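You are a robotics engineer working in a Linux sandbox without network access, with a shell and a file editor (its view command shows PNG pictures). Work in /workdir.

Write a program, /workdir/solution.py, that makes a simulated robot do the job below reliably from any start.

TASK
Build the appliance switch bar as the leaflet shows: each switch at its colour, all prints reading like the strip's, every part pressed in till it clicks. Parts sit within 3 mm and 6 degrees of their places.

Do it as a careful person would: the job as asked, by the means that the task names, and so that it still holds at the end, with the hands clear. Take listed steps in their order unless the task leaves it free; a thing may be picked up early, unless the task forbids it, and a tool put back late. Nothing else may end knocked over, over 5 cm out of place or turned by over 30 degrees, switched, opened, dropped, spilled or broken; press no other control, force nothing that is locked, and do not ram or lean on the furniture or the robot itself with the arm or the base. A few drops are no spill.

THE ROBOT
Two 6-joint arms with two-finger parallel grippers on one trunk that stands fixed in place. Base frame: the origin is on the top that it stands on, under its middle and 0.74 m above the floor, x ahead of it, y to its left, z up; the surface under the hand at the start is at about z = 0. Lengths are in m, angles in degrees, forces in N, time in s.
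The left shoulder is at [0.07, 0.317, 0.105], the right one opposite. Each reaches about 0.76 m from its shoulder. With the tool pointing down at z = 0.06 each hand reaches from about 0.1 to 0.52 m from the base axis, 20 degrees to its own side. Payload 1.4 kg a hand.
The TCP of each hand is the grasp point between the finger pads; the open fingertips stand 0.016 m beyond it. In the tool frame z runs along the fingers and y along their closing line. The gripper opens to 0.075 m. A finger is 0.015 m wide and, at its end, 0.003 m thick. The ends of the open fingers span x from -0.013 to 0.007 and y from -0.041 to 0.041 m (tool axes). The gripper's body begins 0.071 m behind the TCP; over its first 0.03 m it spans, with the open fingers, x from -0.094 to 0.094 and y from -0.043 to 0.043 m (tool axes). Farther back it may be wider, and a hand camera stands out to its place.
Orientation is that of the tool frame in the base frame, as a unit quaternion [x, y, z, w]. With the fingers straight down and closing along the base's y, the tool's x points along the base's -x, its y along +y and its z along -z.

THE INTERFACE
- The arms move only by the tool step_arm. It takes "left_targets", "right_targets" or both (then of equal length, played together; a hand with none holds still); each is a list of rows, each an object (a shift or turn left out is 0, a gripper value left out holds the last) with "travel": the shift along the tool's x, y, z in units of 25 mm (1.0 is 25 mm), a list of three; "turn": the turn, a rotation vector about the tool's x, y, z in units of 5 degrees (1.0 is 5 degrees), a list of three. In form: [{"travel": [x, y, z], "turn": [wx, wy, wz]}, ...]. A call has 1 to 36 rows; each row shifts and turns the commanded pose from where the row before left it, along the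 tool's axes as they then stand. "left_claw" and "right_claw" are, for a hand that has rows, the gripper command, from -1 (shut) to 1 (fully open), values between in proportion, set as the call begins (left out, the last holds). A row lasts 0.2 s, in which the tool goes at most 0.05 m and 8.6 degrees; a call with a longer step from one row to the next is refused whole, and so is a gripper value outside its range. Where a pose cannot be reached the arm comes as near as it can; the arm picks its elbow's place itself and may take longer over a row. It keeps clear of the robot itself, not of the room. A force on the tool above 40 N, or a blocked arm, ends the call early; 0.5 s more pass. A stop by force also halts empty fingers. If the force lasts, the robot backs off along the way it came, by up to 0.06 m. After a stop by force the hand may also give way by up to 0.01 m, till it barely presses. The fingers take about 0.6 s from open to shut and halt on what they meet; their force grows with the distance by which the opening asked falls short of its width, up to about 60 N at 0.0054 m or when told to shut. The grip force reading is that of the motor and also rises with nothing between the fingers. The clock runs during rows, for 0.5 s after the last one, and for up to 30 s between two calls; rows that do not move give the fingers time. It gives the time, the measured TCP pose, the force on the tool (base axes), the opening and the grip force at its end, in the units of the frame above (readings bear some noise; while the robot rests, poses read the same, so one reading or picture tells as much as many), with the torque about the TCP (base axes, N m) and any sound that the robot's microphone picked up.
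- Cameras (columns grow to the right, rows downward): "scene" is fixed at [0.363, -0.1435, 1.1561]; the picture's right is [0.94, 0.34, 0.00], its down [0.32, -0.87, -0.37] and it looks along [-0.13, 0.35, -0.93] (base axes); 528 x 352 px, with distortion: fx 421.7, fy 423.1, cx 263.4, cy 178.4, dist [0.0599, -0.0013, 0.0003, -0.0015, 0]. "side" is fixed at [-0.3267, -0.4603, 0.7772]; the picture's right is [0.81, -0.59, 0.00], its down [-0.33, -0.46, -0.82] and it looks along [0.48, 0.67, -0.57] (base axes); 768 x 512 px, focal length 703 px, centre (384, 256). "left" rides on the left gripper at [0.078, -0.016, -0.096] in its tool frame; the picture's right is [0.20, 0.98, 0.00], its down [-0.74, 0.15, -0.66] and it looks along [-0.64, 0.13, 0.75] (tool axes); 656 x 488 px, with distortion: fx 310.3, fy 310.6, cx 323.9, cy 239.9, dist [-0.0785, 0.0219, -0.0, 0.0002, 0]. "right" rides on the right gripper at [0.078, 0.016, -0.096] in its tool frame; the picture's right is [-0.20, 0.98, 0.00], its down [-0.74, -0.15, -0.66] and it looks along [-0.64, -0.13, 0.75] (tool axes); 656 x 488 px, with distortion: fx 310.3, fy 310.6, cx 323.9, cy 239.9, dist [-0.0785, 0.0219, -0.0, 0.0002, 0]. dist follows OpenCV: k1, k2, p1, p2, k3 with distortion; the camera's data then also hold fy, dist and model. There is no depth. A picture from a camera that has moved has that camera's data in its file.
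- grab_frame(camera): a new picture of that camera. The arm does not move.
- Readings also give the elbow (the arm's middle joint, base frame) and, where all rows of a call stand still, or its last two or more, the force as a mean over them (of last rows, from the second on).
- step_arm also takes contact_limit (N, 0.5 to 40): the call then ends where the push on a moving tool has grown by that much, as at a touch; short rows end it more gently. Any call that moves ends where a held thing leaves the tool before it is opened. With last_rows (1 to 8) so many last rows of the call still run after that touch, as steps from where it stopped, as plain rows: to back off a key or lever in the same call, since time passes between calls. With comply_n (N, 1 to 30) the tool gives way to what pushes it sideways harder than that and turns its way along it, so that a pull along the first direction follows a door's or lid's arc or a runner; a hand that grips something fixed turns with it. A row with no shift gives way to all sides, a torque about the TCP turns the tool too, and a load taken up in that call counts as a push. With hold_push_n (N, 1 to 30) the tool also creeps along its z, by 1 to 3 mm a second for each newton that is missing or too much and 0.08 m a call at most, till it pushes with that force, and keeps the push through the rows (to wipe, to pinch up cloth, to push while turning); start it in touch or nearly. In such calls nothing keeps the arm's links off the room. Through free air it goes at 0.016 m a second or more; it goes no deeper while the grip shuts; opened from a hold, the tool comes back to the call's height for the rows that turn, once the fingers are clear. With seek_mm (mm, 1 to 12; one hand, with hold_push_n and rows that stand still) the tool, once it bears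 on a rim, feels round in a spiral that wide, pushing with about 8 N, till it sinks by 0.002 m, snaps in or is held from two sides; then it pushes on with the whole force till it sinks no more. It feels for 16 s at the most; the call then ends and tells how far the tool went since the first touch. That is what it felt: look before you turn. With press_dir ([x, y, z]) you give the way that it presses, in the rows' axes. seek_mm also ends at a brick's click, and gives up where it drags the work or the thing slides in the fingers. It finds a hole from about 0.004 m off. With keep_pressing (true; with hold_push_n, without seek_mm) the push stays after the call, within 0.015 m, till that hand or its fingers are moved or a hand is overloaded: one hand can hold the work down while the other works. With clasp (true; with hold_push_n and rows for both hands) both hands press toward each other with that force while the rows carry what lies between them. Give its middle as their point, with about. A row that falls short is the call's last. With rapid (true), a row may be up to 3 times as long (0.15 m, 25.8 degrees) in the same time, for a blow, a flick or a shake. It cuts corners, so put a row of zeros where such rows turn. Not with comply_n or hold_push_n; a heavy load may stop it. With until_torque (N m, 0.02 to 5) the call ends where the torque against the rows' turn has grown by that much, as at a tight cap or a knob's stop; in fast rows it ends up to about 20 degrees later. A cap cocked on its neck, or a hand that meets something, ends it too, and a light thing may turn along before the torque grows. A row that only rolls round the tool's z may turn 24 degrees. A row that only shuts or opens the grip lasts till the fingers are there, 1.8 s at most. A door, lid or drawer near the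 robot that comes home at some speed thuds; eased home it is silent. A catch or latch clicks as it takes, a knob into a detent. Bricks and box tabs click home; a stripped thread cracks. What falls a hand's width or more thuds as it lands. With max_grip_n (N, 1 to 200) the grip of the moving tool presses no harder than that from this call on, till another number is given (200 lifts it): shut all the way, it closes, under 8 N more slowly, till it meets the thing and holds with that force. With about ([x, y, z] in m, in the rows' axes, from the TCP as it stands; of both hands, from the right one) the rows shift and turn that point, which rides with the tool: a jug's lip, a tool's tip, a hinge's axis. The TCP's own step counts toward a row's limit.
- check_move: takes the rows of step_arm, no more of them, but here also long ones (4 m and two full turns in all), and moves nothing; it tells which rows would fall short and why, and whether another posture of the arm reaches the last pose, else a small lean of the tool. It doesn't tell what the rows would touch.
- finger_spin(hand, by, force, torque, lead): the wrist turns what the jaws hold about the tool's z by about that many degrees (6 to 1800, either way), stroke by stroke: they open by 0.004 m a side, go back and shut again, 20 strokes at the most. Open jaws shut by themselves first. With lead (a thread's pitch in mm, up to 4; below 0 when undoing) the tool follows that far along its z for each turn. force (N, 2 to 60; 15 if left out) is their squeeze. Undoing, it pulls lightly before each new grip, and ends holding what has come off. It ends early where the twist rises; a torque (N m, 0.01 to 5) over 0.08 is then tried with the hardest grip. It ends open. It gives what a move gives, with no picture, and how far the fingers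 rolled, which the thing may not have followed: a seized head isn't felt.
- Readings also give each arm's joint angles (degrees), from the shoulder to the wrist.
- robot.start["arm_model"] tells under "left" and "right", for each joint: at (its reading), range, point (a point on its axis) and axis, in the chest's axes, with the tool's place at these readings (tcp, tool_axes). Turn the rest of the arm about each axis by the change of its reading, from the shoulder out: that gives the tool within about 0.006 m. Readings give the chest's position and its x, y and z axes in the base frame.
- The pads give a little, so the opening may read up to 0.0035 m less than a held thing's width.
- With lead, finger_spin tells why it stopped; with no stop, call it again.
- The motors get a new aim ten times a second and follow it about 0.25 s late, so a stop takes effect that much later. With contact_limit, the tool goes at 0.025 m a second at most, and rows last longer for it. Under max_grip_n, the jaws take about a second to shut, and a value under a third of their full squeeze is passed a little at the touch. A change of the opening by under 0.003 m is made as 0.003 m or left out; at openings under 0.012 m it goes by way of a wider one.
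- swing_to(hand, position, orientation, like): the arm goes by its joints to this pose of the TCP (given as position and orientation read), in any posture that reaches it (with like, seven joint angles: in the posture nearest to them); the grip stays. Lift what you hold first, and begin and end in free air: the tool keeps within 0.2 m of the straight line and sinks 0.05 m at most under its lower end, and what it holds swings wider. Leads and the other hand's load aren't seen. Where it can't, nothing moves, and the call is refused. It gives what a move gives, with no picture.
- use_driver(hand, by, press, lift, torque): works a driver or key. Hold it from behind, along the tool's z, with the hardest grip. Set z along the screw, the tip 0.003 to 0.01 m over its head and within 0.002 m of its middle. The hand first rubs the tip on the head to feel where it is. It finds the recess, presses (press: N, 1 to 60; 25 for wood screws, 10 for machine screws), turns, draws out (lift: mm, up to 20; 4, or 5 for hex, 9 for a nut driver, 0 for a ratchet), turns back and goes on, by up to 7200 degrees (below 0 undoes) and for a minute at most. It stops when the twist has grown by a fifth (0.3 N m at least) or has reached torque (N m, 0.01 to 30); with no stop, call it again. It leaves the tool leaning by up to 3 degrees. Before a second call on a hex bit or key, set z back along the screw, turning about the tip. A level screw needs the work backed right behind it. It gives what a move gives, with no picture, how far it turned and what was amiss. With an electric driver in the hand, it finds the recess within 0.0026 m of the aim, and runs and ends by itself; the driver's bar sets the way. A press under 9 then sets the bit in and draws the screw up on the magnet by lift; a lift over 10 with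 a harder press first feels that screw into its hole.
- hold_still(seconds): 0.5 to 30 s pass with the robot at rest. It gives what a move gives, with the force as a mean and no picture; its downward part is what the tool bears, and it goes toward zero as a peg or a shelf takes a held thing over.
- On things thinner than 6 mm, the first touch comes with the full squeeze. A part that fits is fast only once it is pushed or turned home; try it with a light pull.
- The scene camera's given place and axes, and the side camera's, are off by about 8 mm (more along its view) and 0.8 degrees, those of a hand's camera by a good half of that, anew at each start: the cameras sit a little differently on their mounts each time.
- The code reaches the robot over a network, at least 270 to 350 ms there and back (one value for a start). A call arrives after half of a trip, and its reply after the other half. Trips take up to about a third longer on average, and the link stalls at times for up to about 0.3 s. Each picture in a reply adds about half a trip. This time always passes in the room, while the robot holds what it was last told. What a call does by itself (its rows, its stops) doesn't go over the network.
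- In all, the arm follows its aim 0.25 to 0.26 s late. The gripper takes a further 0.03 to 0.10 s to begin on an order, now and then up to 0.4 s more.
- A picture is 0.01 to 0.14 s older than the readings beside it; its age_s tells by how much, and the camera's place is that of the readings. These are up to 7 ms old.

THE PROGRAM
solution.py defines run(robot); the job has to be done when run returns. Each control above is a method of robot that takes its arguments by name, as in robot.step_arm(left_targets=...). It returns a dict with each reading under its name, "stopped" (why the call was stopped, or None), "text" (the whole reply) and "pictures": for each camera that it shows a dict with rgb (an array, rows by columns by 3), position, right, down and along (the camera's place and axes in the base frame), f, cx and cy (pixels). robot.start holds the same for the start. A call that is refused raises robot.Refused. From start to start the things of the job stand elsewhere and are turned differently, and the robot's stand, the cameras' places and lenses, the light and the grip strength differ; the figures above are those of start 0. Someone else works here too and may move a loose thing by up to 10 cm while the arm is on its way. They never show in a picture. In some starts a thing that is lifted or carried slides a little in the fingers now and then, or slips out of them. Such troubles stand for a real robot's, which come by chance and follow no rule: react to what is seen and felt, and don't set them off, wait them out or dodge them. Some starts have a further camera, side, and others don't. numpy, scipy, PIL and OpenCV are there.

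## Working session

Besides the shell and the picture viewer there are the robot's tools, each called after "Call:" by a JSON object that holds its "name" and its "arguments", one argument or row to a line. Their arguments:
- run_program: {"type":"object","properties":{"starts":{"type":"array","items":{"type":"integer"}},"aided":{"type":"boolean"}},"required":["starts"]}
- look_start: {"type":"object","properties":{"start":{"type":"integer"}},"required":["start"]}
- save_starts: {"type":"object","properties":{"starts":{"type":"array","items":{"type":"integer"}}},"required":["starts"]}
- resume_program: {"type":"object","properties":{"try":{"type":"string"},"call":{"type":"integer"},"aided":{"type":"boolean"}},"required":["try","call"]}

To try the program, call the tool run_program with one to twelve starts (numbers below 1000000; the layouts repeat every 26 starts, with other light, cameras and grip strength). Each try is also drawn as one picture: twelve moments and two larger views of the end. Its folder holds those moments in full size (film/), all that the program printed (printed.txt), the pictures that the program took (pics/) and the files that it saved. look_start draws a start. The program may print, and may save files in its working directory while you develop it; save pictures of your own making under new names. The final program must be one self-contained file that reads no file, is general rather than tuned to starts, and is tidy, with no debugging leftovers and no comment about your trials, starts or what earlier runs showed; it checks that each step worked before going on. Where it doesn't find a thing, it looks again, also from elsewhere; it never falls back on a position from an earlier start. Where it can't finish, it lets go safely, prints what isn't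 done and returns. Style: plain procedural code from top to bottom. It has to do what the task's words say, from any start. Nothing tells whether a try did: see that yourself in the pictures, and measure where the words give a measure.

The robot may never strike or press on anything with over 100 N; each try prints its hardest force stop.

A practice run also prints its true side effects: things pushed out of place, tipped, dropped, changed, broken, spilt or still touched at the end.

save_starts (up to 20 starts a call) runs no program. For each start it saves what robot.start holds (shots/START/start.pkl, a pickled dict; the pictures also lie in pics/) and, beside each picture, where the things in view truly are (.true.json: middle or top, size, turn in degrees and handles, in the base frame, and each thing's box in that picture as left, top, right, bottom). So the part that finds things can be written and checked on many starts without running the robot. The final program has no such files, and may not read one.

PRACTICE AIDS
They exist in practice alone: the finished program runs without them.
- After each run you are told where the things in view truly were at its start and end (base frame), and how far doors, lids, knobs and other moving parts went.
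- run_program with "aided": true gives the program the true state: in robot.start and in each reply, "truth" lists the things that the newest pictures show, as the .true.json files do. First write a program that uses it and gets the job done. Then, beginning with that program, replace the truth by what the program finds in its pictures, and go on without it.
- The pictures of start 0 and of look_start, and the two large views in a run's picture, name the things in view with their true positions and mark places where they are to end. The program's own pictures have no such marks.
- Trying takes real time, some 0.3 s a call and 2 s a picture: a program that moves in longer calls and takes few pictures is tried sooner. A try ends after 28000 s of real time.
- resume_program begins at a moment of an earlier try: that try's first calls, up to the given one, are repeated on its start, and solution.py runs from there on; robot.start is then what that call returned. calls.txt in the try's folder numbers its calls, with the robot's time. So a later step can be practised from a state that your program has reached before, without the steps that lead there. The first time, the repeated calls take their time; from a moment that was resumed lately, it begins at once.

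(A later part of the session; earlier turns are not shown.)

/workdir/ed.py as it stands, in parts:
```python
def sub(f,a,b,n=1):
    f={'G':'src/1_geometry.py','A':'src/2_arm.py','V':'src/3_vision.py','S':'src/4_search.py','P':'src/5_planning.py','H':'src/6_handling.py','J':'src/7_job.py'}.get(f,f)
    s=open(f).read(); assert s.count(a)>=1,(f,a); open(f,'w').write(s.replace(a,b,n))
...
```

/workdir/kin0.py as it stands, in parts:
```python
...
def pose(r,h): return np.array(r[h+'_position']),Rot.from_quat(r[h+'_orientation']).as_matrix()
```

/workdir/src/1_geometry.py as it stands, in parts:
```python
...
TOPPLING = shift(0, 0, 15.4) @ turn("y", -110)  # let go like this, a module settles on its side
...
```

```bash
cd /workdir; cat src/5_planning.py; cat p3.py
```

```text
# ---------------------------------------------------------------- planning a part's way to its seat

def grasp_pair(place, tilt, width, cost, pad=(1, 0, 13), play=8):
    """The two grasps that close along the place's y, tilted about it, with the place at this point of the pads."""
    return [Record(tool=place @ turn("y", tilt) @ DOWN @ turn("z", flip) @ inv(shift(*pad)),
                   width=width, opening=min(75, width + 2 * play), cost=cost) for flip in (0, 180)]


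def grasps_for(kind):
    """Grasps as poses of the tool in the part's frame; the usual ones cost nothing."""
    grasps = []
    if kind == "grommet":
        for tilt, play in lattice((-16, -8, 0, -25, 12, -35, 24, 35), (7, 4)):
            place = shift(0, 0, 2.6 + 4.5 * abs(np.sin(np.radians(tilt))))
            pad = (1.3 - np.clip(tilt / 8, -2, 2), 0, 16)
            grasps += grasp_pair(place, tilt, 25.5, abs(tilt + 12) // 10 + 7 - play, pad, play)[:1]
        for tilt, play in lattice(np.arange(48, 313, 12), (7, 4)):
            from_below = CAP - 2.4 - 6.5 * abs(np.sin(np.radians(tilt)))
            height, depth = (CAP / 2, 12) if abs(tilt - 180) > 55 else (from_below, 16)
            grasps += grasp_pair(shift(0, 0, height), tilt, 25.5, 11 - play, (1.3, 0, depth), play)[:1]
        grasps += grasp_pair(shift(0, 0, -1.5), 180, 16, 12, (1.3, 0, 16), 4)[:1]
    elif kind in FRAMES:
        width = np.ptp(SHAPES[kind].skin[:, 1])
        for x, tilt, depth in lattice((0, -30, 30, -60, 60), (0, -12, 12, -24, 24), (9, 14)):
            cost = (x / 15) ** 2 + abs(tilt) // 13 * 2 + depth - 9
            grasps += grasp_pair(shift(x, 0, 4.5), tilt, width, cost, (0, 0, depth))
        for x, side, tilt in lattice((-13, 13, -39, 39, -65, 65), (-1, 1), (0,) if kind == "grid" else (0, -20, 20)):
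            rail = shift(x, side * (width / 2 - 4.8), 4.5)
            grasps += grasp_pair(rail, tilt, 9.6, 12 + abs(x) // 20, (-1.5, 0, 13.5), 6)
    else:
        flange, across, deep = shift(0, 0, FLANGE / 2), turn("z", 90), shift(0, 0, -4.8) @ turn("x", 90)
        grasps += grasp_pair(flange, 0, 38, 0, (-1, 0, 13)) + grasp_pair(flange @ across, 0, 24.8, 12, (-1, 0, 13))
        grasps += grasp_pair(shift(0, 0, -10), 180, 32.9, 3)
        for side in (-1, 1):
            grasps += grasp_pair(flange, 20 * side, 38, 6, (-1, 0, 13))
            for tilt in (126, 135, 144):
                grasps += grasp_pair(shift(2 * side, 0, -13), tilt * side, 32.9, 3)
            for tilt in (36, 42, 48, 57, 66, 75, 84.4, 94, 103, 112, 122, 132):
                grasps += grasp_pair(flange @ shift(3.5 * side, 0, 0), tilt * side, 38, 0 if tilt in (42, 84.4) else 1)
                grasps += grasp_pair(flange @ shift(6 * side, 0, 0), tilt * side, 38, 8, play=4)
            for tilt in (42, 54, 66, 78, 90, 102, 114, 126, 138):
                grasps += grasp_pair(deep @ shift(3 * side, 0, 0), tilt * side, 34.8, 12, play=5)
                grasps += grasp_pair(flange @ across @ shift(10 * side, 0, 0), tilt * side, 24.8, 3)
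            grasps += grasp_pair(flange @ shift(10.5 * side, 0, 0), 84.4 * side, 38, 9, play=5)
    return grasps


def hold_costs(hand, tools, opening, planes, lean, least=1):
    """How awkward it is to take or let go of a part with the tool at these poses; endless where it can't be done."""
    costs = np.full(len(tools), np.inf)
    left = np.flatnonzero(hand.usable & (tools[:, 2, 2] < -np.cos(np.radians(lean))))
    if len(left):
        q, above = joints_for(hand, np.array([tools[left], hover_over(tools[left])]))
        spare = np.minimum(slack(q), slack(above) + 1)
        left, q, above, spare = (values[spare > 1.5] for values in (left, q, above, spare))
    if len(left):
        gap = np.minimum(clearance(hand, q, planes, opening), clearance(hand, above, planes, opening) - 2)
        askew = np.maximum(opening * np.abs(tools[left, 2, 1]) - 6, 0)
        strain = np.abs(q[:, 4]) / 60 + np.maximum(q[:, 2] - 128, 0) / 4 + askew
        costs[left] = np.where(gap > least, 14 / np.maximum(gap, 1) + 8 / spare + strain, np.inf)
    return costs + 3 * (hand.name == "right")


def placing_costs(hand, plan, grasp, planes, least=1):
    tools = plan.poses @ grasp.tool
    return np.r_[hold_costs(hand, tools[plan.is_seat], grasp.width + 5, planes, plan.lean, least),
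                 hold_costs(hand, tools[~plan.is_seat], grasp.opening, planes, 56, least)]


def ways_to_set_down(part):
    """Upright, and the ways of resting that lead there from how the module or grommet lies now."""
    if part.kind in MODULES:
        rests = [rest @ turn("z", angle) for rest in MODULE_RESTS for angle in (0, 180)]
        now = max(rests, key=lambda rest: rest[2, :3] @ part.pose[2, :3])
        if now[2, 2] < -0.9:
            return [UPRIGHT, now, TOPPLING, TOPPLING @ turn("z", 180)]
        return [UPRIGHT] if now[2, 2] > 0.9 else [UPRIGHT, now]
    standing, tipped, on_edge, upside_down = GROMMET_RESTS
    halfway = (tipped, raised(on_edge @ turn("y", 5), 2.7)) if part.pose[2, 2] < 0.5 else ()
    rests = [standing] + [rest @ turn("z", angle) for rest in halfway for angle in (0, 180)]
    return rests + [upside_down] if part.pose[2, 2] < -0.5 else rests


def resting_places(part, seat):
    """Poses on free bench, near the part and its seat, in which it can be set down for a new grasp."""
    if part.kind in FRAMES:
        places = shift((-155, 0, 155), 135, 12)
        others = [other for other in job.parts if other.kind in FRAMES and not other.fitted and other is not part]
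        return places[[all(norm((place - other.pose)[:3, 3]) > 280 for other in others) for place in places]]
    spots = lattice(np.arange(BENCH[0] + 70, BENCH[1] - 60, 20), np.arange(BENCH[2] + 70, BENCH[3] - 10, 20), [10])
    hand = job.hands["left"]
    room = distance(faces([*surroundings(hand, part), *arm_solids(hand, hand.q)[:5]]), spots)
    detour = 0.6 * norm(spots - seat[:3, 3], axis=1) + 0.4 * norm(spots - part.pose[:3, 3], axis=1)
    merit = 2.5 * np.minimum(room, 90) + 60 * is_over_bench(spots, 130) - detour
    chosen = []
    for spot in spots[room > 45][np.argsort(-merit[room > 45])]:
        if len(chosen) < 9 + 3 * min(part.failures, 4) and all(norm(spot - other) > 65 for other in chosen):
            chosen.append(spot)
    turned = np.concatenate([turn("z", np.arange(0, 360, 20)) @ rest for rest in ways_to_set_down(part)])
    return np.concatenate([shift(x, y, 0) @ turned for x, y, _ in chosen])


def make_plan(part, seat):
    """The poses that the part can be brought to, with the cost of getting from each to the seat."""
    seats = seat @ turn("z", np.arange(0, 360, 90 if part.kind == "grommet" else 360))
    poses = np.r_[seats, resting_places(part, seat)]
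    plan = Record(poses=poses, is_seat=np.arange(len(poses)) < len(seats), lean=12 if part.kind in MODULES else 28,
                  planes={name: faces(surroundings(hand, part)) for name, hand in job.hands.items()})
    dearest = 4 * (part.failures + (part.kind == "grommet" and part.pose[2, 2] < 0.9))
    costs = np.array([placing_costs(hand, plan, grasp, plan.planes[hand.name]) + grasp.cost / 2
                      for hand in job.hands.values() for grasp in grasps_for(part.kind) if grasp.cost <= dearest])
    detour = (norm(poses[:, :3, 3] - seat[:3, 3], axis=1) + norm(poses[:, :3, 3] - part.pose[:3, 3], axis=1)) / 150
    plan.to_go = np.where(plan.is_seat, 0, np.inf)
    for _ in range(4):
        onward = (costs + plan.to_go).min(1, keepdims=True)
        plan.to_go = np.where(plan.is_seat, 0, (costs + onward).min(0) + detour + 12)
    return plan


def like_poses(part):
    """The poses that can't be told from the part's own."""
    return part.pose @ turn("z", np.arange(0, 360, 15 if part.kind == "grommet" else 360))


def choose_grasp(part, plan):
    """The best hand and grasp for the part as it lies, if there is one. After failures, chance has a say."""
    poses, options = like_poses(part), []
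    for hand in job.hands.values():
        for grasp in grasps_for(part.kind):
            costs = hold_costs(hand, poses @ grasp.tool, grasp.opening, plan.planes[hand.name], 56)
            costs += grasp.cost + part.failures * job.random.uniform(0, 4, len(poses))
            options.append((costs.min(), hand, grasp, poses[costs.argmin()]))
    least, best = np.inf, (None, None)
    for cost, hand, grasp, pose in sorted(options, key=lambda option: option[0]):
        if cost + (0 if abs(grasp.tool[2, 2]) > 0.85 else plan.to_go[~plan.is_seat].min()) < least:
            cost += (placing_costs(hand, plan, grasp, plan.planes[hand.name]) + plan.to_go).min()
            if cost < least:
                least, best, part.pose = cost, (hand, grasp), pose
    return best


def choose_place(hand, plan, may_fit):
    """The index of the best of the plan's poses for the part as it is held, if it can be brought to any."""
    as_held = Record(tool=inv(hand.grip), width=hand.grasp.width, opening=hand.grasp.opening)
    costs = placing_costs(hand, plan, as_held, faces(surroundings(hand)), -0.7) + np.minimum(plan.to_go, 500)
    costs += norm(joints_for(hand, plan.poses @ as_held.tool) - hand.q, axis=1) / 100
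    costs[plan.is_seat] += 0 if may_fit else np.inf
    return costs.argmin() if np.isfinite(costs.min()) else None


def touches(spot, turns, width, but=None, moves=()):
    """Ways to set the fingertips on a spot and then move them, as (cost, hand, pose of the tool), the best first."""
    ways = []
    for hand in job.hands.values():
        tools = spot @ turns @ DOWN @ shift(-1.3, 0, -16)
        planes = faces(surroundings(hand, None if moves else but))
        costs = hold_costs(hand, tools, width, planes, 56) + 30 * (1 + tools[:, 2, 2])
        for move in moves:
            tools, costs = tools[np.isfinite(costs)], costs[np.isfinite(costs)]
            costs += hold_costs(hand, shift(*move) @ tools, width, faces(surroundings(hand, but)), 56)
        ways += [(cost, hand, tool) for cost, tool in zip(costs, tools) if np.isfinite(cost)]
    return sorted(ways, key=lambda way: way[0])


def choose_shove(part):
    """A hand, a pose of its shut fingers behind the part and a move that pushes that to where it is easier to take."""
    skin = carry(part.pose, SHAPES[part.kind].skin)
    middle = (skin.min(0) + skin.max(0)) / 2
    planes = {name: faces(surroundings(hand, part)) for name, hand in job.hands.items()}
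    left = job.hands["left"]
    near = faces([*surroundings(left, part), *arm_solids(left, left.q)[:5]])
    headings = turn("z", np.arange(0, 360, 20) + job.random.uniform(0, 20))[:, :3, 0]
    room = np.array([[distance(near, skin + heading * far).min() for far in (0, 9, 22, 45)] for heading in headings])
    free = (room.min(1) > np.minimum(room[:, 0] - 1, 4)) & is_over_bench(middle + 45 * headings, 45)
    ends = (shift(*45 * headings.T)[:, None] @ like_poses(part)).reshape(-1, 4, 4)
    costs = np.min([hold_costs(hand, ends @ grasp.tool, grasp.opening, planes[hand.name], 56) + grasp.cost
                    for hand in job.hands.values() for grasp in grasps_for(part.kind)], 0)
    costs = costs.reshape(len(headings), -1).min(1)
    towards, lean, spin = job.random.uniform(0, (360, 55, 360), (900, 3)).T
    turns = turn("z", towards) @ turn("y", lean) @ turn("z", spin)
    for heading in headings[free][np.argsort((np.minimum(costs, 40) - np.minimum(room[:, -1], 90) / 3)[free])]:
        for gap in (9, 20):
            spot, move = middle + (((skin - middle) @ heading).min() - gap) * heading, (gap + 40) * heading
            ways = touches(shift(*spot[:2], skin[:, 2].min() + 8), turns, 0, part, [move, move / 2])
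            if ways and ways[0][0] < 45:
                return *ways[0][1:], move
    raise Trouble("the part can't be got at")
# can every rest be brought to its seat?  p3.py RUN view kind
from pv import *
import collections,time
run,k,kind=sys.argv[1],int(sys.argv[2]),sys.argv[3]; N=int(sys.argv[4])
L=load(run); v=restore(L,k)
for h in job.hands.values(): h.held=None; h.barred=np.full((1,6),999.)
keep=[p for p in job.parts if p.fitted and (kind!='grommet') or p.kind=='plate']
rnd=np.random.default_rng(1)
for r,rest in enumerate(RESTS[kind]):
  if sys.argv[5:] and str(r) not in sys.argv[5]: continue
  res=[]
  for n in range(N):
    while True:
        xy=rnd.uniform((-380,-230),(330,110))
        part=new_part(kind,shift(*xy,0)@turn('z',rnd.uniform(0,360))@rest@turn('z',180*rnd.integers(2)),1)
        job.parts=keep+[part]; h=job.hands['left']
        if distance(faces([*surroundings(h,part),*arm_solids(h,h.q)[:5]]),carry(part.pose,SHAPES[kind].skin)).min()>4: break
    seat=shift(-39,0,56.7) if kind!='grommet' else shift(60,0,FLOOR)
    s=''
    for stepn in range(8):
        plan=make_plan(part,seat); hand,g=choose_grasp(part,plan)
        if hand is None:
            s+='n'; part.failures+=1
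            if s.endswith('nn'): s+='(%d,%d)'%tuple(part.pose[:2,3]); break
            continue
        hand.held,hand.grasp,hand.grip=part,g,inv(g.tool)
        i=choose_place(hand,plan,True); hand.held=None
        if i is None: s+='?'; break
        if plan.is_seat[i]: s+='S'; break
        part.pose=plan.poses[i]; z=part.pose[2,2]
        s+='U' if z>0.9 else 'D' if z<-0.9 else 't' if abs(z)>0.25 else 's' if abs(part.pose[2,0])>0.5 or kind=='grommet' else 'e'
        if kind!='grommet' and s[-1]=='t':
            sign=np.sign(part.pose[2,0]); part.pose=part.pose@turn('y',sign*(np.degrees(np.arccos(z))-84.4)); part.pose[2,3]=12.35
    res.append(s)
  print(r,' '.join(res),flush=True)
```

```bash
cd /workdir; cat src/6_handling.py src/7_job.py
```

```text
# ---------------------------------------------------------------- picking up and setting down

def is_empty(hand):
    return hand.width < max(hand.grasp.width - 9, 3)


def check_hold(hand, leeway=(0.4, 0.3, 0.4, 0.4, 0.5, 0.4)):
    """Looks how the part sits in the fingers, where it may have slid."""
    part, view = hand.held, look(hand)
    if is_empty(hand):
        raise Trouble("the part has left the fingers")
    shape, screens, pads = SHAPES[part.kind], screens_for(view, part), view.tool @ shift(0, 0, 10)
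    steady = align(view, shape, part.pose, pads, leeway, screens)
    slid = fit(view, shape, part.pose, pads, (3, 0.8, 3, 1.5, 6, 1.5), screens, 0.72)
    result = slid if slid.score > steady.score + 0.1 else steady
    dbg('  hold %.2f %.2f' % (steady.score, slid.score), 'n', result.count, 'w %.1f' % hand.width, untwist(inv(part.pose) @ result.pose))
    if result.score < (0.2 if part.kind == "grommet" else 0.45):
        raise Trouble("the part is not seen in the fingers")
    part.pose = result.pose
    if part.kind in MODULES:
        read_module(view, part, screens)
    hand.grip = inv(view.tool) @ part.pose
    hand.grip[1, 3] *= part.kind != "grommet"
    return view


def look_again(hand, part):
    """A close look before touching a part. Gives the view, or None if what it shows calls for a new plan."""
    before, kind, view = part.pose, part.kind, look(hand)
    there = refit(view, part, 0.35)
    dbg('  refit', there, '%.2f' % part.score, part.kind, untwist(inv(before) @ part.pose))
    if there is not None:
        there = reconsider(view, part, part.score * there) or there
    if there is False:
        forget(part)
    notice(view, part)
    if there is None:
        raise Trouble("the part is out of sight")
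    change = untwist(inv(before) @ part.pose)
    return view if there and part.kind == kind and norm(change[:3]) < 7 and norm(change[3:]) < 12 else None


def pick_up(hand, part, grasp):
    call_on(hand)
    approach(hand, part.pose @ grasp.tool, grasp.opening)
    view = look_again(hand, part)
    if view is None:
        return
    tool = part.pose @ grasp.tool @ view.bias
    glide(hand, tool)
    dbg('  arrive', tool_at(hand, hand.q)[:3, 3] - tool[:3, 3], 'dq', hand.q - hand.aim, 'q', hand.q.round(), 'gap', clearance(hand, hand.q[None], faces(surroundings(hand, part)), hand.width), job.reading[hand.name + '_contact_force'])
    if settle(hand, tool, 1.2) > 3:
        raise Trouble("the fingers did not get round the part")
    set_fingers(hand, 0, max_grip_n=40 if part.kind == "grommet" else 55)
    dbg('  grip', tool_at(hand, hand.q)[:3, 3] - tool[:3, 3], 'w %.1f' % hand.width, 'of', grasp.width, job.reading[hand.name + '_grasp_force'])
    hand.held, hand.grasp, hand.source, hand.misfits, part.misses = part, grasp, tool @ inv(view.bias), 0, 0
    hand.grip = inv(tool_at(hand, hand.q) @ inv(view.bias)) @ part.pose
    hand.grip = shift(0, -(hand.grip @ grasp.tool)[1, 3], 0) @ hand.grip
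    glide(hand, raised(tool, 18))
    check_hold(hand, (1.2, 0.7, 1.2, 1, 1, 1))


def let_go(hand, width):
    """Opens the fingers and backs off."""
    hand.held.pose = tool_at(hand, hand.q) @ hand.grip
    hand.held = None
    set_fingers(hand, width)
    glide(hand, hover_over(tool_at(hand, hand.q)))


def set_down(hand, pose):
    part = hand.held
    approach(hand, pose @ inv(hand.grip))
    view = check_hold(hand)
    notice(view)
    if distance(faces(surroundings(hand)), carry(pose, SHAPES[part.kind].skin)).min() < -3:
        raise Trouble("the place is taken")
    pose = min((pose, pose @ turn("z", 180)), key=lambda each: norm(each - part.pose))
    tool = pose @ inv(hand.grip) @ view.bias
    glide(hand, tool)
    dbg('  down', tool_at(hand, hand.q)[:3, 3] - tool[:3, 3], job.reading[hand.name + '_contact_force'])
    if settle(hand, tool, 3) > 7:
        raise Trouble("the part did not get to its place")
    let_go(hand, hand.grasp.opening)
    if part.kind in MODULES and at_rest(part) is None:
        forget(part)
        set_fingers(hand, 75)
        notice(look(hand))


def put_back(hand):
    lowest = carry(hand.source, load_points(hand))[:, 2].min()
    set_down(hand, raised(hand.source @ hand.grip, max(0, -lowest)))


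def shove(part):
    """Slides a part that the fingers can't get round along the bench, and looks where it has got to."""
    hand, tool, move = choose_shove(part)
    dbg('SHOVE', part.kind, part.pose[:3, 3], hand.name, move)
    call_on(hand)
    approach(hand, tool, 0)
    before, view = part.pose, look_again(hand, part)
    if view is not None:
        tool = shift(*(part.pose - before)[:2, 3], 0) @ tool @ view.bias
        glide(hand, tool)
        if settle(hand, tool, 1.5) > 4:
            raise Trouble("the fingers did not get behind the part")
        part.pose, part.misses = shift(*move * 40 / norm(move)) @ part.pose, 0
        glide(hand, shift(*move) @ tool, 0.15)
        glide(hand, shift(*0.9 * move) @ hover_over(tool))
        set_fingers(hand, 75)
        look_again(hand, part)


# ---------------------------------------------------------------- fitting

def count_fitted():
    return sum(part.fitted for part in job.parts)


def has_clicked():
    return job.clicks > count_fitted()


def line_up(hand, pose, tip):
    """Brings the held part to a pose, by pictures that show both it and the bar."""
    reach = 120 if hand.held.kind in FRAMES else 0 if hand.held.kind == "grommet" else 19
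    for attempt in range(5):
        view = look(hand) if hand.held.kind == "grommet" else check_hold(hand)
        tool = pose @ inv(hand.grip) @ view.bias
        error = untwist(inv(pose @ shift(*tip)) @ hand.held.pose @ shift(*tip))
        dbg('  line', np.round(error, 1).tolist(), view.placed)
        if abs(error[5]) > 90 and reach:
            raise Trouble("the print runs the other way")
        worst = max(norm(error[:2]), abs(error[2]) / 3, abs(np.radians(error[5])) * reach)
        if attempt == 4 or view.placed and worst < 0.7:
            return
        if norm(error[:3]) > 3 or norm(error[3:5]) > 2:
            glide(hand, tool)
            settle(hand, tool, 0.7)
        else:
            nudge(hand, carry(hand.grip, tip), -pose[:3, :3] @ error[:3] * (1, 1, 0.5), error[5] * (reach > 0))


def push_till_click(hand, most):
    """Pushes down on what the hand touches, harder and harder till one more part has clicked, and eases off."""
    anchor(hand)
    start = tool_at(hand, hand.aim)
    for depth in range(5, 55, 5):
        if has_clicked() or job.reading[hand.name + "_contact_force"][2] > most:
            break
        glide(hand, raised(start, -depth))
        dbg('   push', depth, 'f %.1f' % job.reading[hand.name + "_contact_force"][2], 'moved', tool_at(hand, hand.q)[:3, 3] - start[:3, 3])
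    glide(hand, start, 0.15, lead=0)


def feel_for_opening(hand):
    down = -tool_at(hand, hand.q)[2, :3]
    step(hand, [np.eye(4)] * 3, hold_push_n=6, seek_mm=4, press_dir=down.tolist())
    hand.anchored = False


def lower(hand, seat, depth, feel):
    """Lowers the lined-up part into its seat. Where it stands on a rim it is not forced but lifted again."""
    start, read = tool_at(hand, hand.aim), tool_at(hand, hand.q)
    level = read[2, 3] - (hand.held.pose[2, 3] - seat[2, 3])
    for height in (depth - 10, -1) if depth > 15 else (-1,):
        glide(hand, raised(start, level + height - read[2, 3]), 0.15)
        blocked = level + height + (5.5 if hand.held.kind == "grommet" else 4)
        dbg('   enter', height, 'reached %.1f' % (tool_at(hand, hand.q)[2, 3] - level), (tool_at(hand, hand.q) - read)[:2, 3], job.reading[hand.name + '_contact_force'])
        if feel and tool_at(hand, hand.q)[2, 3] > blocked:
            feel_for_opening(hand)
            dbg('   SEEK reached %.1f' % (tool_at(hand, hand.q)[2, 3] - level), (tool_at(hand, hand.q) - read)[:2, 3], job.reading[hand.name + '_contact_force'])
            start = raised(tool_at(hand, hand.q), start[2, 3] - tool_at(hand, hand.q)[2, 3])
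        if tool_at(hand, hand.q)[2, 3] > blocked and not has_clicked():
            dbg('   BLOCKED')
            glide(hand, start)
            return False
    return True


def insert(hand, seat):
    """Puts the held part into its seat, pushes it and lets go."""
    part = hand.held
    depth = {"grommet": STEM + 2, "grid": 7, "plate": 13}.get(part.kind, BODY)
    approach(hand, seat @ inv(hand.grip))
    if part.kind == "grommet":
        check_hold(hand, (1, 0.5, 1, 1, 3, 1))
    hand.misfits += 1
    for attempt in range(3):
        aside = job.random.normal(0, 0.8 if part.kind == "grommet" else 0.3, 2) * (attempt > 0)
        line_up(hand, shift(*aside, depth + 3) @ seat, (0, 0, -depth * (part.kind not in FRAMES)))
        if lower(hand, seat, depth, part.kind in FRAMES or part.kind in MODULES and attempt == 2):
            push_till_click(hand, 19)
            dbg('  FITTED', part.kind, job.clicks, 'of', count_fitted() + 1)
            return let_go(hand, hand.grasp.width + 5)
    raise Trouble("the part did not go in")


def is_in_seat(hand, part, seat):
    view = look(hand)
    result = fit(view, SHAPES[part.kind], seat, seat, (2, 2, 4, 3, 3, 3), screens_for(view, part))
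    error = untwist(inv(seat) @ result.pose)
    dbg('  SEATED', part.kind, job.clicks, '%.2f' % result.score, error)
    seen = result.score > (0.3 if part.kind == "grommet" else 0.5)
    return seen and norm(error[:2]) < 3 and error[2] < 5 and norm(error[3:5]) < 10


def press(part, seat, along):
    """Presses a part that is in its seat with the fingertips, on either side of any opening or rocker."""
    sizes = {"grommet": (CAP, 0), "grid": (GRID_THICK, 41), "plate": (PLATE_THICK, 46)}
    top, width = sizes.get(part.kind, (FLANGE, 30.5))
    spin, tilt = lattice(np.arange(0, 360, 180 if width else 15), (0, -10, 10, -20, 20)).T
    for _, hand, tool in touches(seat @ shift(along, 0, top + 1.5), turn("z", spin) @ turn("y", tilt), width, part)[:1]:
        dbg('PRESS', part.kind, along)
        call_on(hand)
        approach(hand, tool, width)
        tool = tool @ look(hand).bias
        glide(hand, raised(tool, 4))
        settle(hand, raised(tool, 4), 1)
        glide(hand, raised(tool, -1))
        push_till_click(hand, 25)
        rise(hand)


def rise(hand):
    """Gets a hand that is near the work clear of it."""
    tool = tool_at(hand, hand.q)
    if tool[2, 3] < 90:
        goals = [goal for goal in (hover_over(tool), raised(tool, 35)) if slack(joints_for(hand, goal)) > -3]
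        if goals:
            glide(hand, goals[0])
        else:
            follow(hand, [hand.q - (0, 7, 0, 0, 0, 0)], 0.5)


# ---------------------------------------------------------------- the job

def next_part(seats):
    """The handiest loose part for one of the open seats, and that seat's index."""
    held = [hand.held for hand in job.hands.values() if hand.held is not None]
    pairs = []
    for part in held or job.parts:
        for index, (kind, seat) in enumerate(seats):
            if not part.fitted and (part.kind == kind or part.kind == "module" and kind in MODULES):
                bother = 250 * part.failures - 500 * (part.pose[2, 2] > 0.9) + 800 * (part.kind != kind)
                pairs.append((norm((part.pose - seat)[:3, 3]) + bother, index, part))
    if pairs:
        return min(pairs, key=lambda pair: pair[0])[1:]
    return (0, held[0]) if held else None


def find_part(seats):
    """Like next_part, but looks round while a part is missing, and doubts first the unsure colours and then all."""
    kind = seats[0][0]

    def nothing_to_seek():
        all_known = kind in MODULES and sum(part.kind in MODULES for part in job.parts) >= len(SLOTS)
        return all_known or next_part(seats) is not None

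    for doubted in (LEGIBLE - 1, LEGIBLE, 0):
        explore(nothing_to_seek, fallen=kind)
        if next_part(seats) is not None:
            break
        for part in job.parts:
            if part.kind in MODULES and not part.fitted and part.evidence <= doubted:
                part.kind, part.evidence = "module", LEGIBLE - 1
    return next_part(seats)


def recover(hand):
    """After trouble: rises clear and, if the part has left the fingers, looks for it."""
    for _ in range(3):
        try:
            set_fingers(hand, 0 if hand.held else hand.width)
            place = tool_at(hand, hand.q)[:3, 3]
            if hand.held is None or not is_empty(hand):
                return rise(hand)
            forget(hand.held)
            hand.held, kind, count = None, hand.held.kind, len(job.parts)
            rise(hand)
            set_fingers(hand, 75)
            notice(look(hand))
            return any(explore(lambda: len(job.parts) > count, around, kind) for around in (place, None))
        except Trouble as trouble:
            dbg('TROUBLE in recovery', trouble)
            continue


def take(part, plan):
    """Picks the part up or, where that keeps failing, moves it to where it is easier."""
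    hand, grasp = choose_grasp(part, plan)
    part.misses += 1
    if part.misses > (1 if hand is None else 4) and part.kind not in FRAMES and (hand is None or part.misses % 2):
        shove(part)
    elif hand is None:
        dbg('NOGRASP', part.kind, part.pose[:3, 3], part.failures)
        part.failures += 1
    else:
        dbg('PICK', part.kind, 'at', part.pose[:3, 3], hand.name, 'cost', grasp.cost, 'from', -grasp.tool[:3, 2], 'x', grasp.tool[:3, 0])
        pick_up(hand, part, grasp)


def bring(hand, plan, kind):
    """Brings the held part to its seat, or else to where it can be taken better."""
    part = hand.held
    is_right = part.kind == kind and (kind not in MODULES or part.evidence == LEGIBLE)
    place = choose_place(hand, plan, is_right and hand.misfits < 2)
    if place is None:
        dbg('PUT BACK')
        part.failures += 1
        return put_back(hand)
    pose = plan.poses[place]
    dbg('PLACE', part.kind, pose[:3, 3], pose[2, :3], plan.is_seat[place], part.evidence)
    if not plan.is_seat[place]:
        return set_down(hand, pose)
    insert(hand, pose)
    if not has_clicked() and is_in_seat(hand, part, pose):
        for along in (0, 70, -70) if part.kind in FRAMES else (0, 0):
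            if not has_clicked():
                press(part, pose, along)
    if not has_clicked():
        raise Trouble("the part did not click")
    part.pose, part.fitted = pose, True
    job.clicks = count_fitted()


def fill(seats):
    """Fits a part to each of the seats, given as (kind, pose), and takes those off the list."""
    for _ in range(20 + 20 * len(seats)):
        part = None
        try:
            found = find_part(seats)
            if found is None:
                break
            index, part = found
            kind, seat = seats[index]
            plan = make_plan(part, seat)
            if all(hand.held is None for hand in job.hands.values()):
                take(part, plan)
            for hand in job.hands.values():
                if hand.held is part:
                    bring(hand, plan, kind)
        except Trouble as trouble:
            dbg('TROUBLE', trouble)
            if part is not None:
                part.failures += 1
            for hand in job.hands.values():
                if hand.held is not None or np.abs(hand.q - hand.aside).max() > 5:
                    recover(hand)
        if part is not None and part.fitted:
            del seats[index]
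        elif part is not None and part.failures > 6 and all(hand.held is None for hand in job.hands.values()):
            forget(part)
        if not seats:
            return
    raise Trouble("no %s could be fitted" % seats[0][0])


def switch_slots():
    """The slot of each colour, as the strip shows."""
    hand = job.hands["left"]
    for x in (-60, 60, 0, -90, 90, None):
        votes = np.array([[seen.count(colour) for seen in job.strip] for colour in COLOURS])
        slots = votes.argmax(1)
        if len(set(slots)) == len(COLOURS) and (votes.max(1) > 2 * (votes.sum(1) - votes.max(1)) + 1).all():
            return slots
        if x is not None and reach_any(hand, job.random.permutation(viewpoints(hand, (x, -42, 18), (170, 210))[:30])):
            look(hand)
    raise Trouble("the strip could not be read")


def leave():
    """Sets down whatever is still held and takes the hands clear."""
    for hand in job.hands.values():
        for _ in range(4):
            try:
                if hand.held is not None:
                    put_back(hand)
                if np.abs(hand.q - hand.aside).max() > 5:
                    rise(hand)
                    travel(hand, hand.aside, 75)
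            except Trouble:
                recover(hand)


def run(robot):
    to_do = ["grommets", "grid frame", "switches", "fuses", "face plate"]
    try:
        get_ready(robot)
        explore(lambda: len(job.parts) >= 12)
        slots, top = switch_slots(), BOX_TOP + 8.8
        dbg(slots, [''.join(v[0] for v in votes) for votes in job.strip]); _parts()
        for seats in ([("grommet", shift(x, 0, FLOOR)) for x in (-60, 60)],
                      [("grid", shift(0, 0, BOX_TOP + 0.6))],
                      [(colour, shift(SLOTS[slot], 0, top)) for colour, slot in zip(COLOURS, slots)],
                      [("fuse", shift(x, 0, top)) for x in np.delete(SLOTS, slots)],
                      [("plate", shift(0, 0, top))]):
            fill(seats)
            del to_do[0]
    except Trouble as trouble:
        print("Not done, as %s: %s." % (trouble, ", ".join(to_do)))
    leave()
```

```bash
cd /workdir; cat src/2_arm.py
```

```text
# ---------------------------------------------------------------- the arms

LIMITS = np.array([(-140, 140), (-86, 116), (4, 173), (-86.5, 86.5), (-86, 86), (-116, 116)])
FRICTION = np.array([0.3, 0.6, 0.5, 0.32, 0.4, 0.32])  # how far each joint trails its command
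EFFORT = np.array([1.2, 1.2, 1, 0.8, 0.7, 0.6])
FOLDED = np.array([0, -15, 100, 80, 0, 0.0])
DOWN = turn("y", 180)
# How large an arm's errors may be: joint offsets, sag, stand, tool and link lengths.
ERROR_SIZES = np.r_[1, 1, 1, 3, 1.5, 2.5, 0.5, 0.7, 1.2, 0.3, 0.7, 0.3, 20, 20, 6, 0.6, 0.6, 1.5,
                    1, 1, 1, 0.2, 0.2, 0.2, 1.5, 1.5, 1.5]


def chain(q, longer=(0, 0, 0)):
    """Upper arm, forearm, wrist and tool in the frame of the arm's foot."""
    upper = turn("z", q[..., 0]) @ shift(20, 0, 0) @ turn("y", q[..., 1])
    fore = upper @ shift(0, 0, 264 + longer[0]) @ turn("y", q[..., 2])
    wrist = fore @ shift(-60, 0, 245 + longer[1]) @ turn("y", q[..., 3])
    tool = wrist @ shift(0, 0, 74 + longer[2]) @ turn("x", q[..., 4]) @ turn("z", q[..., 5]) @ shift(44, 0, 166.2)
    return upper, fore, wrist, tool


def unchain(tool):
    """The joint angles for a pose in the frame of the arm's foot; past reach, the elbow leaves its range."""
    x, y, z = np.moveaxis((tool @ [-44, 0, -166.2, 1])[..., :3], -1, 0)
    swing = np.degrees(np.arctan2(y, x))
    axes = turn("z", -swing) @ tool
    pitch = np.arctan2(axes[..., 0, 2], axes[..., 2, 2]) % (2 * np.pi)
    yaw, roll = -np.arcsin(np.clip(axes[..., 1, 2], -1, 1)), np.arctan2(axes[..., 1, 0], axes[..., 1, 1])
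    out, up, fore = np.hypot(x, y) - 20 - 74 * np.sin(pitch), z - 74 * np.cos(pitch), np.hypot(60, 245)
    cosine = (out ** 2 + up ** 2 - 264 ** 2 - fore ** 2) / (2 * 264 * fore)
    bend = np.arccos(np.clip(cosine, -1, 1))
    shoulder = np.arctan2(out, up) - np.arctan2(fore * np.sin(bend), 264 + fore * np.cos(bend))
    elbow = np.where(cosine < 0.985, bend + np.arctan2(60, 245), 0)
    return np.stack([swing, *np.degrees([shoulder, elbow, pitch - shoulder - elbow, yaw, roll])], -1)


def links(hand, q, errors=None):
    """Where the links truly are, in the bar's frame, when the joints read q."""
    errors = hand.errors if errors is None else errors
    angles = np.radians(np.moveaxis(q, -1, 0))
    upper, fore, pitch = np.cumsum(angles[1:4], 0)
    on_wrist = np.sin(pitch) / 2
    on_elbow = on_wrist + 0.84 * np.sin(fore - 0.24)
    loads = np.stack([on_elbow + 0.88 * np.sin(upper), on_elbow, on_wrist, np.cos(angles[5]),
                      np.sin(angles[4]), np.sin(angles[5])], -1)
    sag = (loads * errors[6:12]) @ np.eye(6)[[1, 2, 3, 3, 4, 4]]
    *arm, tool = (hand.stand @ twist(errors[12:18]) @ link for link in chain(q + errors[:6] + sag, errors[24:]))
    return *arm, tool @ twist(errors[18:24])


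def tool_at(hand, q):
    return links(hand, q)[3]


def joints_for(hand, tool):
    """The joint readings that truly bring the tool to this pose."""
    to_foot = inv(hand.stand @ twist(hand.errors[12:18]))
    ideal = unchain(to_foot @ tool)
    q = ideal - hand.errors[:6]
    for _ in range(2):
        q = q + np.clip(ideal - unchain(to_foot @ tool_at(hand, q)), -3, 3)
    return np.where(ideal[..., 2:3] > 0, q, 999)


def slack(q):
    """Degrees left to the nearest joint limit."""
    return np.minimum(q - LIMITS[:, 0], LIMITS[:, 1] - q).min(-1)


def sensitivity(hand, q):
    """How the tool's pose, in its own axes, changes with each of the arm's errors."""
    nudged = [links(hand, q, hand.errors + step)[3] for step in np.eye(len(ERROR_SIZES)) * 0.01]
    return untwist(inv(tool_at(hand, q)) @ np.array(nudged)).T / 0.01


def learn(hand, q, tool, noise):
    """Kalman update of the arm's errors from a sighting of the tool's true pose."""
    before = hand.errors
    for _ in range(2):
        slope = sensitivity(hand, q)
        gain = hand.doubt @ slope.T @ inv(slope @ hand.doubt @ slope.T + noise)
        hand.errors = before + gain @ (untwist(inv(tool_at(hand, q)) @ tool) + slope @ (hand.errors - before))
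    hand.doubt = hand.doubt - gain @ slope @ hand.doubt


def set_up_hand(name):
    side = 1 if name == "left" else -1
    foot = np.add(job.reading["arm_model"][name]["point"][0], job.reading["chest position"]) * 1000
    foot = shift(foot[0], foot[1], job.reading["chest position"][2] * 1000)
    mount = shift(78, -16 * side, -96.8)
    mount[:3, :3] = Rotation.from_matrix(np.transpose(
        [(0.2025 * side, 0.9793, 0), (-0.7387, 0.153 * side, -0.6565), (-0.643, 0.133 * side, 0.7543)])).as_matrix()
    job.hands[name] = Record(name=name, side=side, foot=foot, stand=foot, mount=mount, errors=0 * ERROR_SIZES,
                             doubt=np.diag(ERROR_SIZES ** 2), calibrated=False, usable=True, anchored=False,
                             held=None, grip=None, aside=np.r_[75 if name == "left" else 0, FOLDED[1:]],
                             barred=np.full((1, 6), 999.0), trail=np.zeros((0, 6)))


def ask(control, **arguments):
    """Calls the robot, and counts the parts that are heard to click home or to pop out."""
    reply = getattr(job.robot, control)(**arguments)
    heard = str(reply.get("heard"))
    job.clicks += heard.count("snap") + heard.count("click") - heard.count("pop")
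    return reply


def take_picture(camera):
    return ask("grab_frame", camera=camera)["pictures"][camera]


def take_reading(reading):
    job.reading = reading
    for hand in job.hands.values():
        hand.read = shift(*np.multiply(reading[hand.name + "_position"], 1000))
        hand.read[:3, :3] = Rotation.from_quat(reading[hand.name + "_orientation"]).as_matrix()
        hand.q = unchain(inv(hand.foot) @ hand.read)
        hand.width = reading[hand.name + "_gripper_width"] * 1000
    return reading


# ---------------------------------------------------------------- keeping clear

# A finger's sections: z, back, front and thickness.
FINGER = np.array([(16, -5, 7.6, 2.8), (-12, -28.5, 7.8, 7.5), (-38, -55, 8, 18), (-50, -88, 8, 23), (-62, -90, 9, 25)])


def gripper_solids(width):
    pieces = [taper((b0, f0, 0, t0, z0), (b1, f1, 0, t1, z1))
              for (z0, b0, f0, t0), (z1, b1, f1, t1) in zip(FINGER, FINGER[1:])]
    finger = np.array(pieces) + (0, width / 2, 0)
    return np.r_[finger, finger * (1, -1, 1), [block(-94, 12, -62, 62, -100, -61)]]


def gripper_balls(hand, width):
    """Balls (x, y, z, radius) in the tool's frame that cover fingers, body and camera."""
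    balls = []
    for z in (16, 12, 7, 2, -3, -7, -12, -22, -34, -44, -51, -60):
        back, front, thick = (np.interp(-z, -FINGER[:, 0], FINGER[:, k]) for k in (1, 2, 3))
        section = [(front, 0), (front, thick), (back, 0), (back - (z < -50), thick * (0.6 if z > -40 else 0.95))]
        if z < -5:
            section.append(((back + front) / 2, thick * 0.8))
        balls += [(x, side * (width / 2 + y), z, (16 - z) / 30) for x, y in section for side in (-1, 1)]
    balls += [(x, y, -84, 17) for x in (-79, -42, -2) for y in (-35, 0, 35)]
    balls += [(-44, 0, z, 42) for z in (-120, -150, -180)]
    balls += [(*hand.mount[:3, 3] + (4, 0, -5), 23), (45, -10 * hand.side, -108, 14), (15, -5 * hand.side, -112, 14)]
    return np.array(balls)


def arm_solids(hand, q):
    """Foot, upper arm, forearm and wrist."""
    upper, fore, wrist, _ = links(hand, q)
    foot = hand.stand @ twist(hand.errors[12:18])
    return [carry(foot, block(-38, 38, -102, 102, -105, -100)), *carry(foot, np.array(drum(46, -105, -45, 3))),
            carry(foot @ turn("z", q[0]), block(-40, 58, -42, 42, -45, 40)),
            carry(upper, block(-34, 34, -36, 36, 0, 305)),
            carry(fore, block(-95, 35, -40, 40, -35, 280)), carry(wrist, block(-105, 40, -45, 45, -40, 180))]


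def surroundings(hand, but=None):
    """All solids that the hand could meet while the other arm is aside, except one part and its own arm."""
    other = job.hands["right" if hand.name == "left" else "left"]
    mast = carry(hand.stand @ inv(hand.foot), np.array([block(-48, 48, -48, 48, 0, 800), *drum(62, 0, 25, 2)]))
    solids = [*BAR.solids, *RACK, *LEAFLETS, *NEIGHBOUR, *mast, *arm_solids(other, other.aside),
              carry(tool_at(other, other.aside), block(-100, 105, -70, 70, -130, 25))]
    for part in job.parts:
        if part is not but and part is not hand.held:
            solids += list(carry(part.pose, SHAPES[part.kind].hull))
    return solids


def clearance(hand, q, planes, width, load=None):
    """For each posture, the least gap from the hand (with the load's points) and arm to everything else."""
    upper, fore, wrist, tool = links(hand, q)
    balls = gripper_balls(hand, width)
    if load is not None:
        balls = np.r_[balls, np.c_[load, np.zeros(len(load))]]
    hand_points = carry(tool, balls[:, :3])
    arm_points = [carry(wrist, [(0, 0, 0), (-50, 0, 35), (-68, 0, 74)]),
                  carry(fore, [(-60, 0, z) for z in (40, 110, 180)]), carry(upper, [(0, 0, 264)])]
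    points = np.concatenate([hand_points, *arm_points], 1)
    radii = np.r_[balls[:, 3], 45, 42, 46, 45, 42, 42, 55]
    gaps = np.minimum(distance(planes, points.reshape(-1, 3)).reshape(len(q), -1), points[..., 2]) - radii
    foot = hand.stand @ twist(hand.errors[12:18])
    on_foot, on_arm = carry(inv(foot), hand_points), carry(inv(upper), hand_points)
    to_foot = np.maximum(norm(on_foot[..., :2], axis=2) - 46, on_foot[..., 2] + 20)
    on_arm[..., 2] -= np.clip(on_arm[..., 2], 0, 264)
    to_arm = np.maximum(norm(on_arm[..., ::2], axis=2) - 35, np.abs(on_arm[..., 1]) - 42)
    to_barred = 3 * (norm((q[:, None] - hand.barred) * (0.4, 0.7, 1, 1, 0.7, 0.3), axis=2) - 7)
    return np.c_[gaps, np.minimum(to_foot, to_arm) - np.minimum(balls[:, 3], 14), to_barred].min(1)


def load_points(hand):
    return None if hand.held is None else carry(hand.grip, SHAPES[hand.held.kind].skin)


# ---------------------------------------------------------------- moving

def hover_over(tool):
    """Back from a pose, half way between straight up and straight back."""
    away = (0, 0, 1) - tool[..., :3, 2]
    return shift(*np.moveaxis(45 * away / norm(away, axis=-1, keepdims=True), -1, 0)) @ tool


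def anchor(hand):
    """Makes the commanded pose known, which it is not at the start, after a stop or once it has drifted."""
    if not hand.anchored:
        hand.aim = np.clip(hand.q, LIMITS[:, 0], LIMITS[:, 1])
        hand.command = hand.foot @ chain(hand.aim)[3]
        try:
            take_reading(ask("swing_to", hand=hand.name, position=(hand.command[:3, 3] / 1000).tolist(),
                             orientation=Rotation.from_matrix(hand.command[:3, :3]).as_quat().tolist(),
                             like=list(job.reading[hand.name + "_joint angles"])))
            hand.anchored = True
        except job.robot.Refused:
            hand.anchored = False


def targets(hand, commands):
    """The rows that lead from the first of some commanded poses through the others."""
    rows = untwist(inv(commands[:-1]) @ np.array(commands[1:]))
    rows = [{"travel": (row[:3] / 25).tolist(), "turn": (row[3:] / 5).tolist()} for row in rows]
    return {hand.name + "_targets": rows}


def step(hand, commands, **options):
    try:
        reading = take_reading(ask("step_arm", **targets(hand, commands), **options))
    except job.robot.Refused as refusal:
        hand.anchored = False
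        raise Trouble("a move was refused: %s" % refusal)
    if reading["stopped"] or "out of reach" in reading["text"]:
        hand.anchored = False
    return reading


def set_fingers(hand, width, **options):
    step(hand, [np.eye(4), np.eye(4)], **options, **{hand.name + "_claw": float(np.clip(width / 37.5 - 1, -1, 1))})


def shun(hand, q):
    """Keeps the arm away from this posture from now on."""
    hand.barred = np.r_[hand.barred, [q]]


def first_refused(hand, postures):
    """The first posture on the way through these that the robot would not take, or None."""
    corners = np.r_[[hand.aim], postures]
    along = np.r_[0, np.cumsum(norm(np.diff(corners, axis=0), axis=1) + 0.01)]
    marks = np.sort(np.r_[along[1:], np.linspace(0, along[-1], 37 - len(postures))[1:-1]])
    q = np.transpose([np.interp(marks, along, joint) for joint in corners.T])
    try:
        text = ask("check_move", **targets(hand, [hand.command, *hand.foot @ chain(q)[3]]))["text"]
    except job.robot.Refused:
        return None
    refused = re.search(r"fall short: row (\d+)", text)
    return q[int(refused[1]) - 1] if refused else None


def follow(hand, postures, pace=1.0, lead=FRICTION):
    """Moves the joints through the postures, easing in and out, and leading each by its friction while it moves."""
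    anchor(hand)
    commands = [hand.command]
    for q in postures:
        start, way, hand.aim = hand.aim, q - hand.aim, q
        path = hand.foot @ chain(np.linspace(start, q, 9))[3]
        pieces = untwist(inv(path[:-1]) @ path[1:])
        length = 8 * max(norm(pieces[:, :3], axis=1).max() / (46 * pace), norm(pieces[:, 3:], axis=1).max() / 8)
        share = np.r_[0.4, np.ones(int(np.ceil(length))), 0.35, 0.15] if length > 0.4 else np.ones(1)
        share = (np.cumsum(share) / share.sum())[:, None]
        commands += list(hand.foot @ chain(start + share * way + lead * np.sign(way) * (np.abs(way) > 0.04))[3])
    hand.command = hand.foot @ chain(hand.aim)[3]
    commands += [commands[-1], hand.command]
    for first in range(0, len(commands) - 1, 36):
        reading = step(hand, commands[first:first + 37])
        if reading["stopped"]:
            raise Trouble("the arm was stopped: %s" % reading["stopped"])
        if "out of reach" in reading["text"] and np.abs(hand.q - hand.aim).max() > 4:
            raise Trouble("the arm fell short")


def glide(hand, tool, pace=0.2, lead=FRICTION):
    """A short straight move of the tool."""
    anchor(hand)
    start = tool_at(hand, hand.aim)
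    way = untwist(inv(start) @ tool)
    pieces = int(norm(way[:3]) // 35) + 1
    postures = joints_for(hand, start @ twist(np.outer(np.arange(1, pieces + 1) / pieces, way)))
    if slack(postures).min() < -4:
        raise Trouble("a pose is out of reach")
    follow(hand, np.clip(postures, LIMITS[:, 0] - 0.5, LIMITS[:, 1] + 0.5), pace, lead)


def nudge(hand, point, offset, roll=0):
    """Shifts a point of the tool by a small offset, using the joints that follow small steps best."""
    joints = [1, 3, 4]
    q = hand.aim + np.eye(6)[5] * (roll if abs(roll) > 0.08 else 0)
    tools = tool_at(hand, q + np.r_[np.zeros((1, 6)), np.eye(6)[joints] * 0.01])
    offset = offset - carry(tools[0], point) + carry(tool_at(hand, hand.aim), point)
    slope = (carry(tools[1:], [point])[:, 0] - carry(tools[0], point)).T / 0.01
    change = np.linalg.solve(slope.T @ slope + 0.05 * np.eye(3), slope.T @ offset)
    change[np.abs(change) * norm(slope, axis=0) < (0.5, 0.3, 0.3)] = 0
    q[joints] += np.clip(change, -2, 2)
    follow(hand, [np.clip(q, LIMITS[:, 0] - 0.5, LIMITS[:, 1] + 0.5)])


def settle(hand, tool, within):
    """Trims the tool's position by the readings."""
    for _ in range(3):
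        offset = tool[:3, 3] - tool_at(hand, hand.q)[:3, 3]
        if norm(offset) < within or norm(offset) > 7:
            break
        nudge(hand, (0, 0, 0), offset)
    return norm(tool[:3, 3] - tool_at(hand, hand.q)[:3, 3])


def clear_route(hand, goal, margin, extra):
    """The shortest way to a posture over up to two stops that keeps the margin, except near its ends.
    A load is carried over the bench only."""
    planes, load, width = faces(surroundings(hand)), load_points(hand), hand.width
    ends = np.array([hand.aim, goal])
    tools = tool_at(hand, ends)
    room = clearance(hand, ends, planes, width, load)
    lifted = joints_for(hand, np.concatenate([raised(tools, height) for height in (25, 55, 90)]))
    folded = np.where([1, 0, 0, 0, 0, 1], ends, FOLDED)
    midway = [(ends.mean(0) + folded.mean(0) * share) / (1 + share) for share in (0.3, 1)]
    stops = np.r_[lifted, hand.trail[-4:], folded, (ends + folded) / 2, midway]
    strewn = stops[job.random.integers(6, len(stops), extra)] + job.random.normal(0, 10 + extra / 8, (extra, 6))
    stops = np.r_[stops, strewn]
    stops = np.r_[ends, stops[slack(stops) > 0]]
    checked = {}

    def clear(a, b):
        if (a, b) not in checked:
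            q = np.linspace(stops[a], stops[b], int(norm((stops[a] - stops[b]) * EFFORT) / 2.5) + 3)
            places = tool_at(hand, q)[:, :3, 3]
            away = norm(places[:, None] - tools[:, :3, 3], axis=2)
            needed = np.minimum((room - 1.5 + away / 5).min(1), margin)
            safe = load is None or (is_over_bench(places, 20) | (away.min(1) < 40)).all()
            checked[a, b] = safe and (clearance(hand, q, planes, width, load) >= needed).all()
        return checked[a, b]

    between = range(2, len(stops))
    lengths = norm((stops[:, None] - stops) * EFFORT, axis=2) + 10
    routes = [(0, 1)] + [(0, a, 1) for a in between] + [(0, a, b, 1) for a in between for b in between if a != b]
    for route in sorted(routes, key=lambda route: lengths[route[:-1], route[1:]].sum()):
        legs = list(zip(route, route[1:]))
        if all(clear(a, b) for a, b in [legs[0], legs[-1]] + legs):
            return stops[list(route[1:])]
    return None


def travel(hand, goal, width=None, then=()):
    """Sets the fingers and goes to a posture by a clear way, if the robot would go on from there to some others."""
    if width is not None and abs(width - hand.width) > 1.5:
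        set_fingers(hand, width)
    anchor(hand)
    tries = [(16, 24), (16, 90), (8, 90), (4, 150)]
    for _ in range(8):
        route = clear_route(hand, goal, *tries[0])
        if route is None:
            tries = tries[1:] or tries
            continue
        refused = first_refused(hand, [*route, *then])
        if refused is None:
            hand.trail = np.r_[hand.trail, route]
            follow(hand, route)
            hand.anchored &= norm((hand.read - hand.command)[:3, 3]) < 3 and np.abs(hand.q - goal).max() < 2
            if np.abs(hand.q - goal).max() > 6:
                raise Trouble("the arm did not arrive")
            return
        dbg('  REFUSED', refused.round(), 'goal', goal.round())
        shun(hand, refused)
        if min(norm(refused - end) for end in (goal, *then)) < 12:
            break
    if len(tries) > 1:
        shun(hand, goal)
    raise Trouble("no clear way for the arm")


def approach(hand, tool, width=None):
    """Goes to the hover pose that belongs to a pose of the tool."""
    above, there = joints_for(hand, np.array([hover_over(tool), tool]))
    travel(hand, above, width, [np.clip(there, LIMITS[:, 0], LIMITS[:, 1])])
```

```bash
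cd /workdir; export OMP_NUM_THREADS=1; cat ed.py; python - <<'E'
from ed import *
sub(P,'''    dearest = 4 * (part.failures + (part.kind == "grommet" and part.pose[2, 2] < 0.9))
''','''    dearest = 4 * (part.failures + (part.pose[2, 2] < (0.9 if part.kind == "grommet" else -0.9)))
''')
sub(P,'''    plan.to_go = np.where(plan.is_seat, 0, np.inf)
    for _ in range(4):
        onward = (costs + plan.to_go).min(1, keepdims=True)
        plan.to_go = np.where(plan.is_seat, 0, (costs + onward).min(0) + detour + 12)
''','''    topples = np.isclose(poses[:, 2, 2], TOPPLING[2, 2])
    plan.to_go = np.select([plan.is_seat, topples], [0, 100 + detour], np.inf)
    for _ in range(4):
        onward = (costs + plan.to_go).min(1, keepdims=True)
        plan.to_go = np.minimum(plan.to_go, (costs + onward).min(0) + detour + 12)
''')
E
time python p3.py 037_start94 90 module 20 3; python p3.py 037_start92 100 module 20 3
```

```text
def sub(f,a,b,n=1):
    f={'G':'src/1_geometry.py','A':'src/2_arm.py','V':'src/3_vision.py','S':'src/4_search.py','P':'src/5_planning.py','H':'src/6_handling.py','J':'src/7_job.py'}.get(f,f)
    s=open(f).read(); assert s.count(a)>=1,(f,a); open(f,'w').write(s.replace(a,b,n))
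def cut(f,a,b,new):
    f={'G':'src/1_geometry.py','A':'src/2_arm.py','V':'src/3_vision.py','S':'src/4_search.py','P':'src/5_planning.py','H':'src/6_handling.py','J':'src/7_job.py'}.get(f,f)
    s=open(f).read(); i=s.index(a); j=s.index(b,i+1) if b else len(s); open(f,'w').write(s[:i]+new+s[j:])
3 nn(-158,-86) nn(2,-117) nn(-164,-75) nn(-235,-140) nn(-180,-65) nn(271,-216) nn(-335,-11) nn(40,-141) nn(201,2) nn(189,-164) nn(227,62) nn(-185,-227) nn(-273,-66) nn(272,51) nn(-205,31) nn(210,-208) nn(-113,-122) nn(-253,-95) nn(235,-15) nn(-207,-142)
3 nn(-158,-86) nn(2,-117) nn(-164,-75) nn(-180,-65) nn(271,-216) nn(-335,-11) nn(40,-141) nn(201,2) nn(227,62) nn(-273,-66) nn(38,-221) nn(272,51) nn(-205,31) nn(-253,-95) nn(235,-15) nn(-196,29) nn(-112,-86) nn(-302,-160) nn(271,4) nn(-325,-63)Traceback (most recent call last):
  File "<stdin>", line 2, in <module>
NameError: name 'P' is not defined

real	0m34.191s
user	0m33.975s
sys	0m0.109s
```

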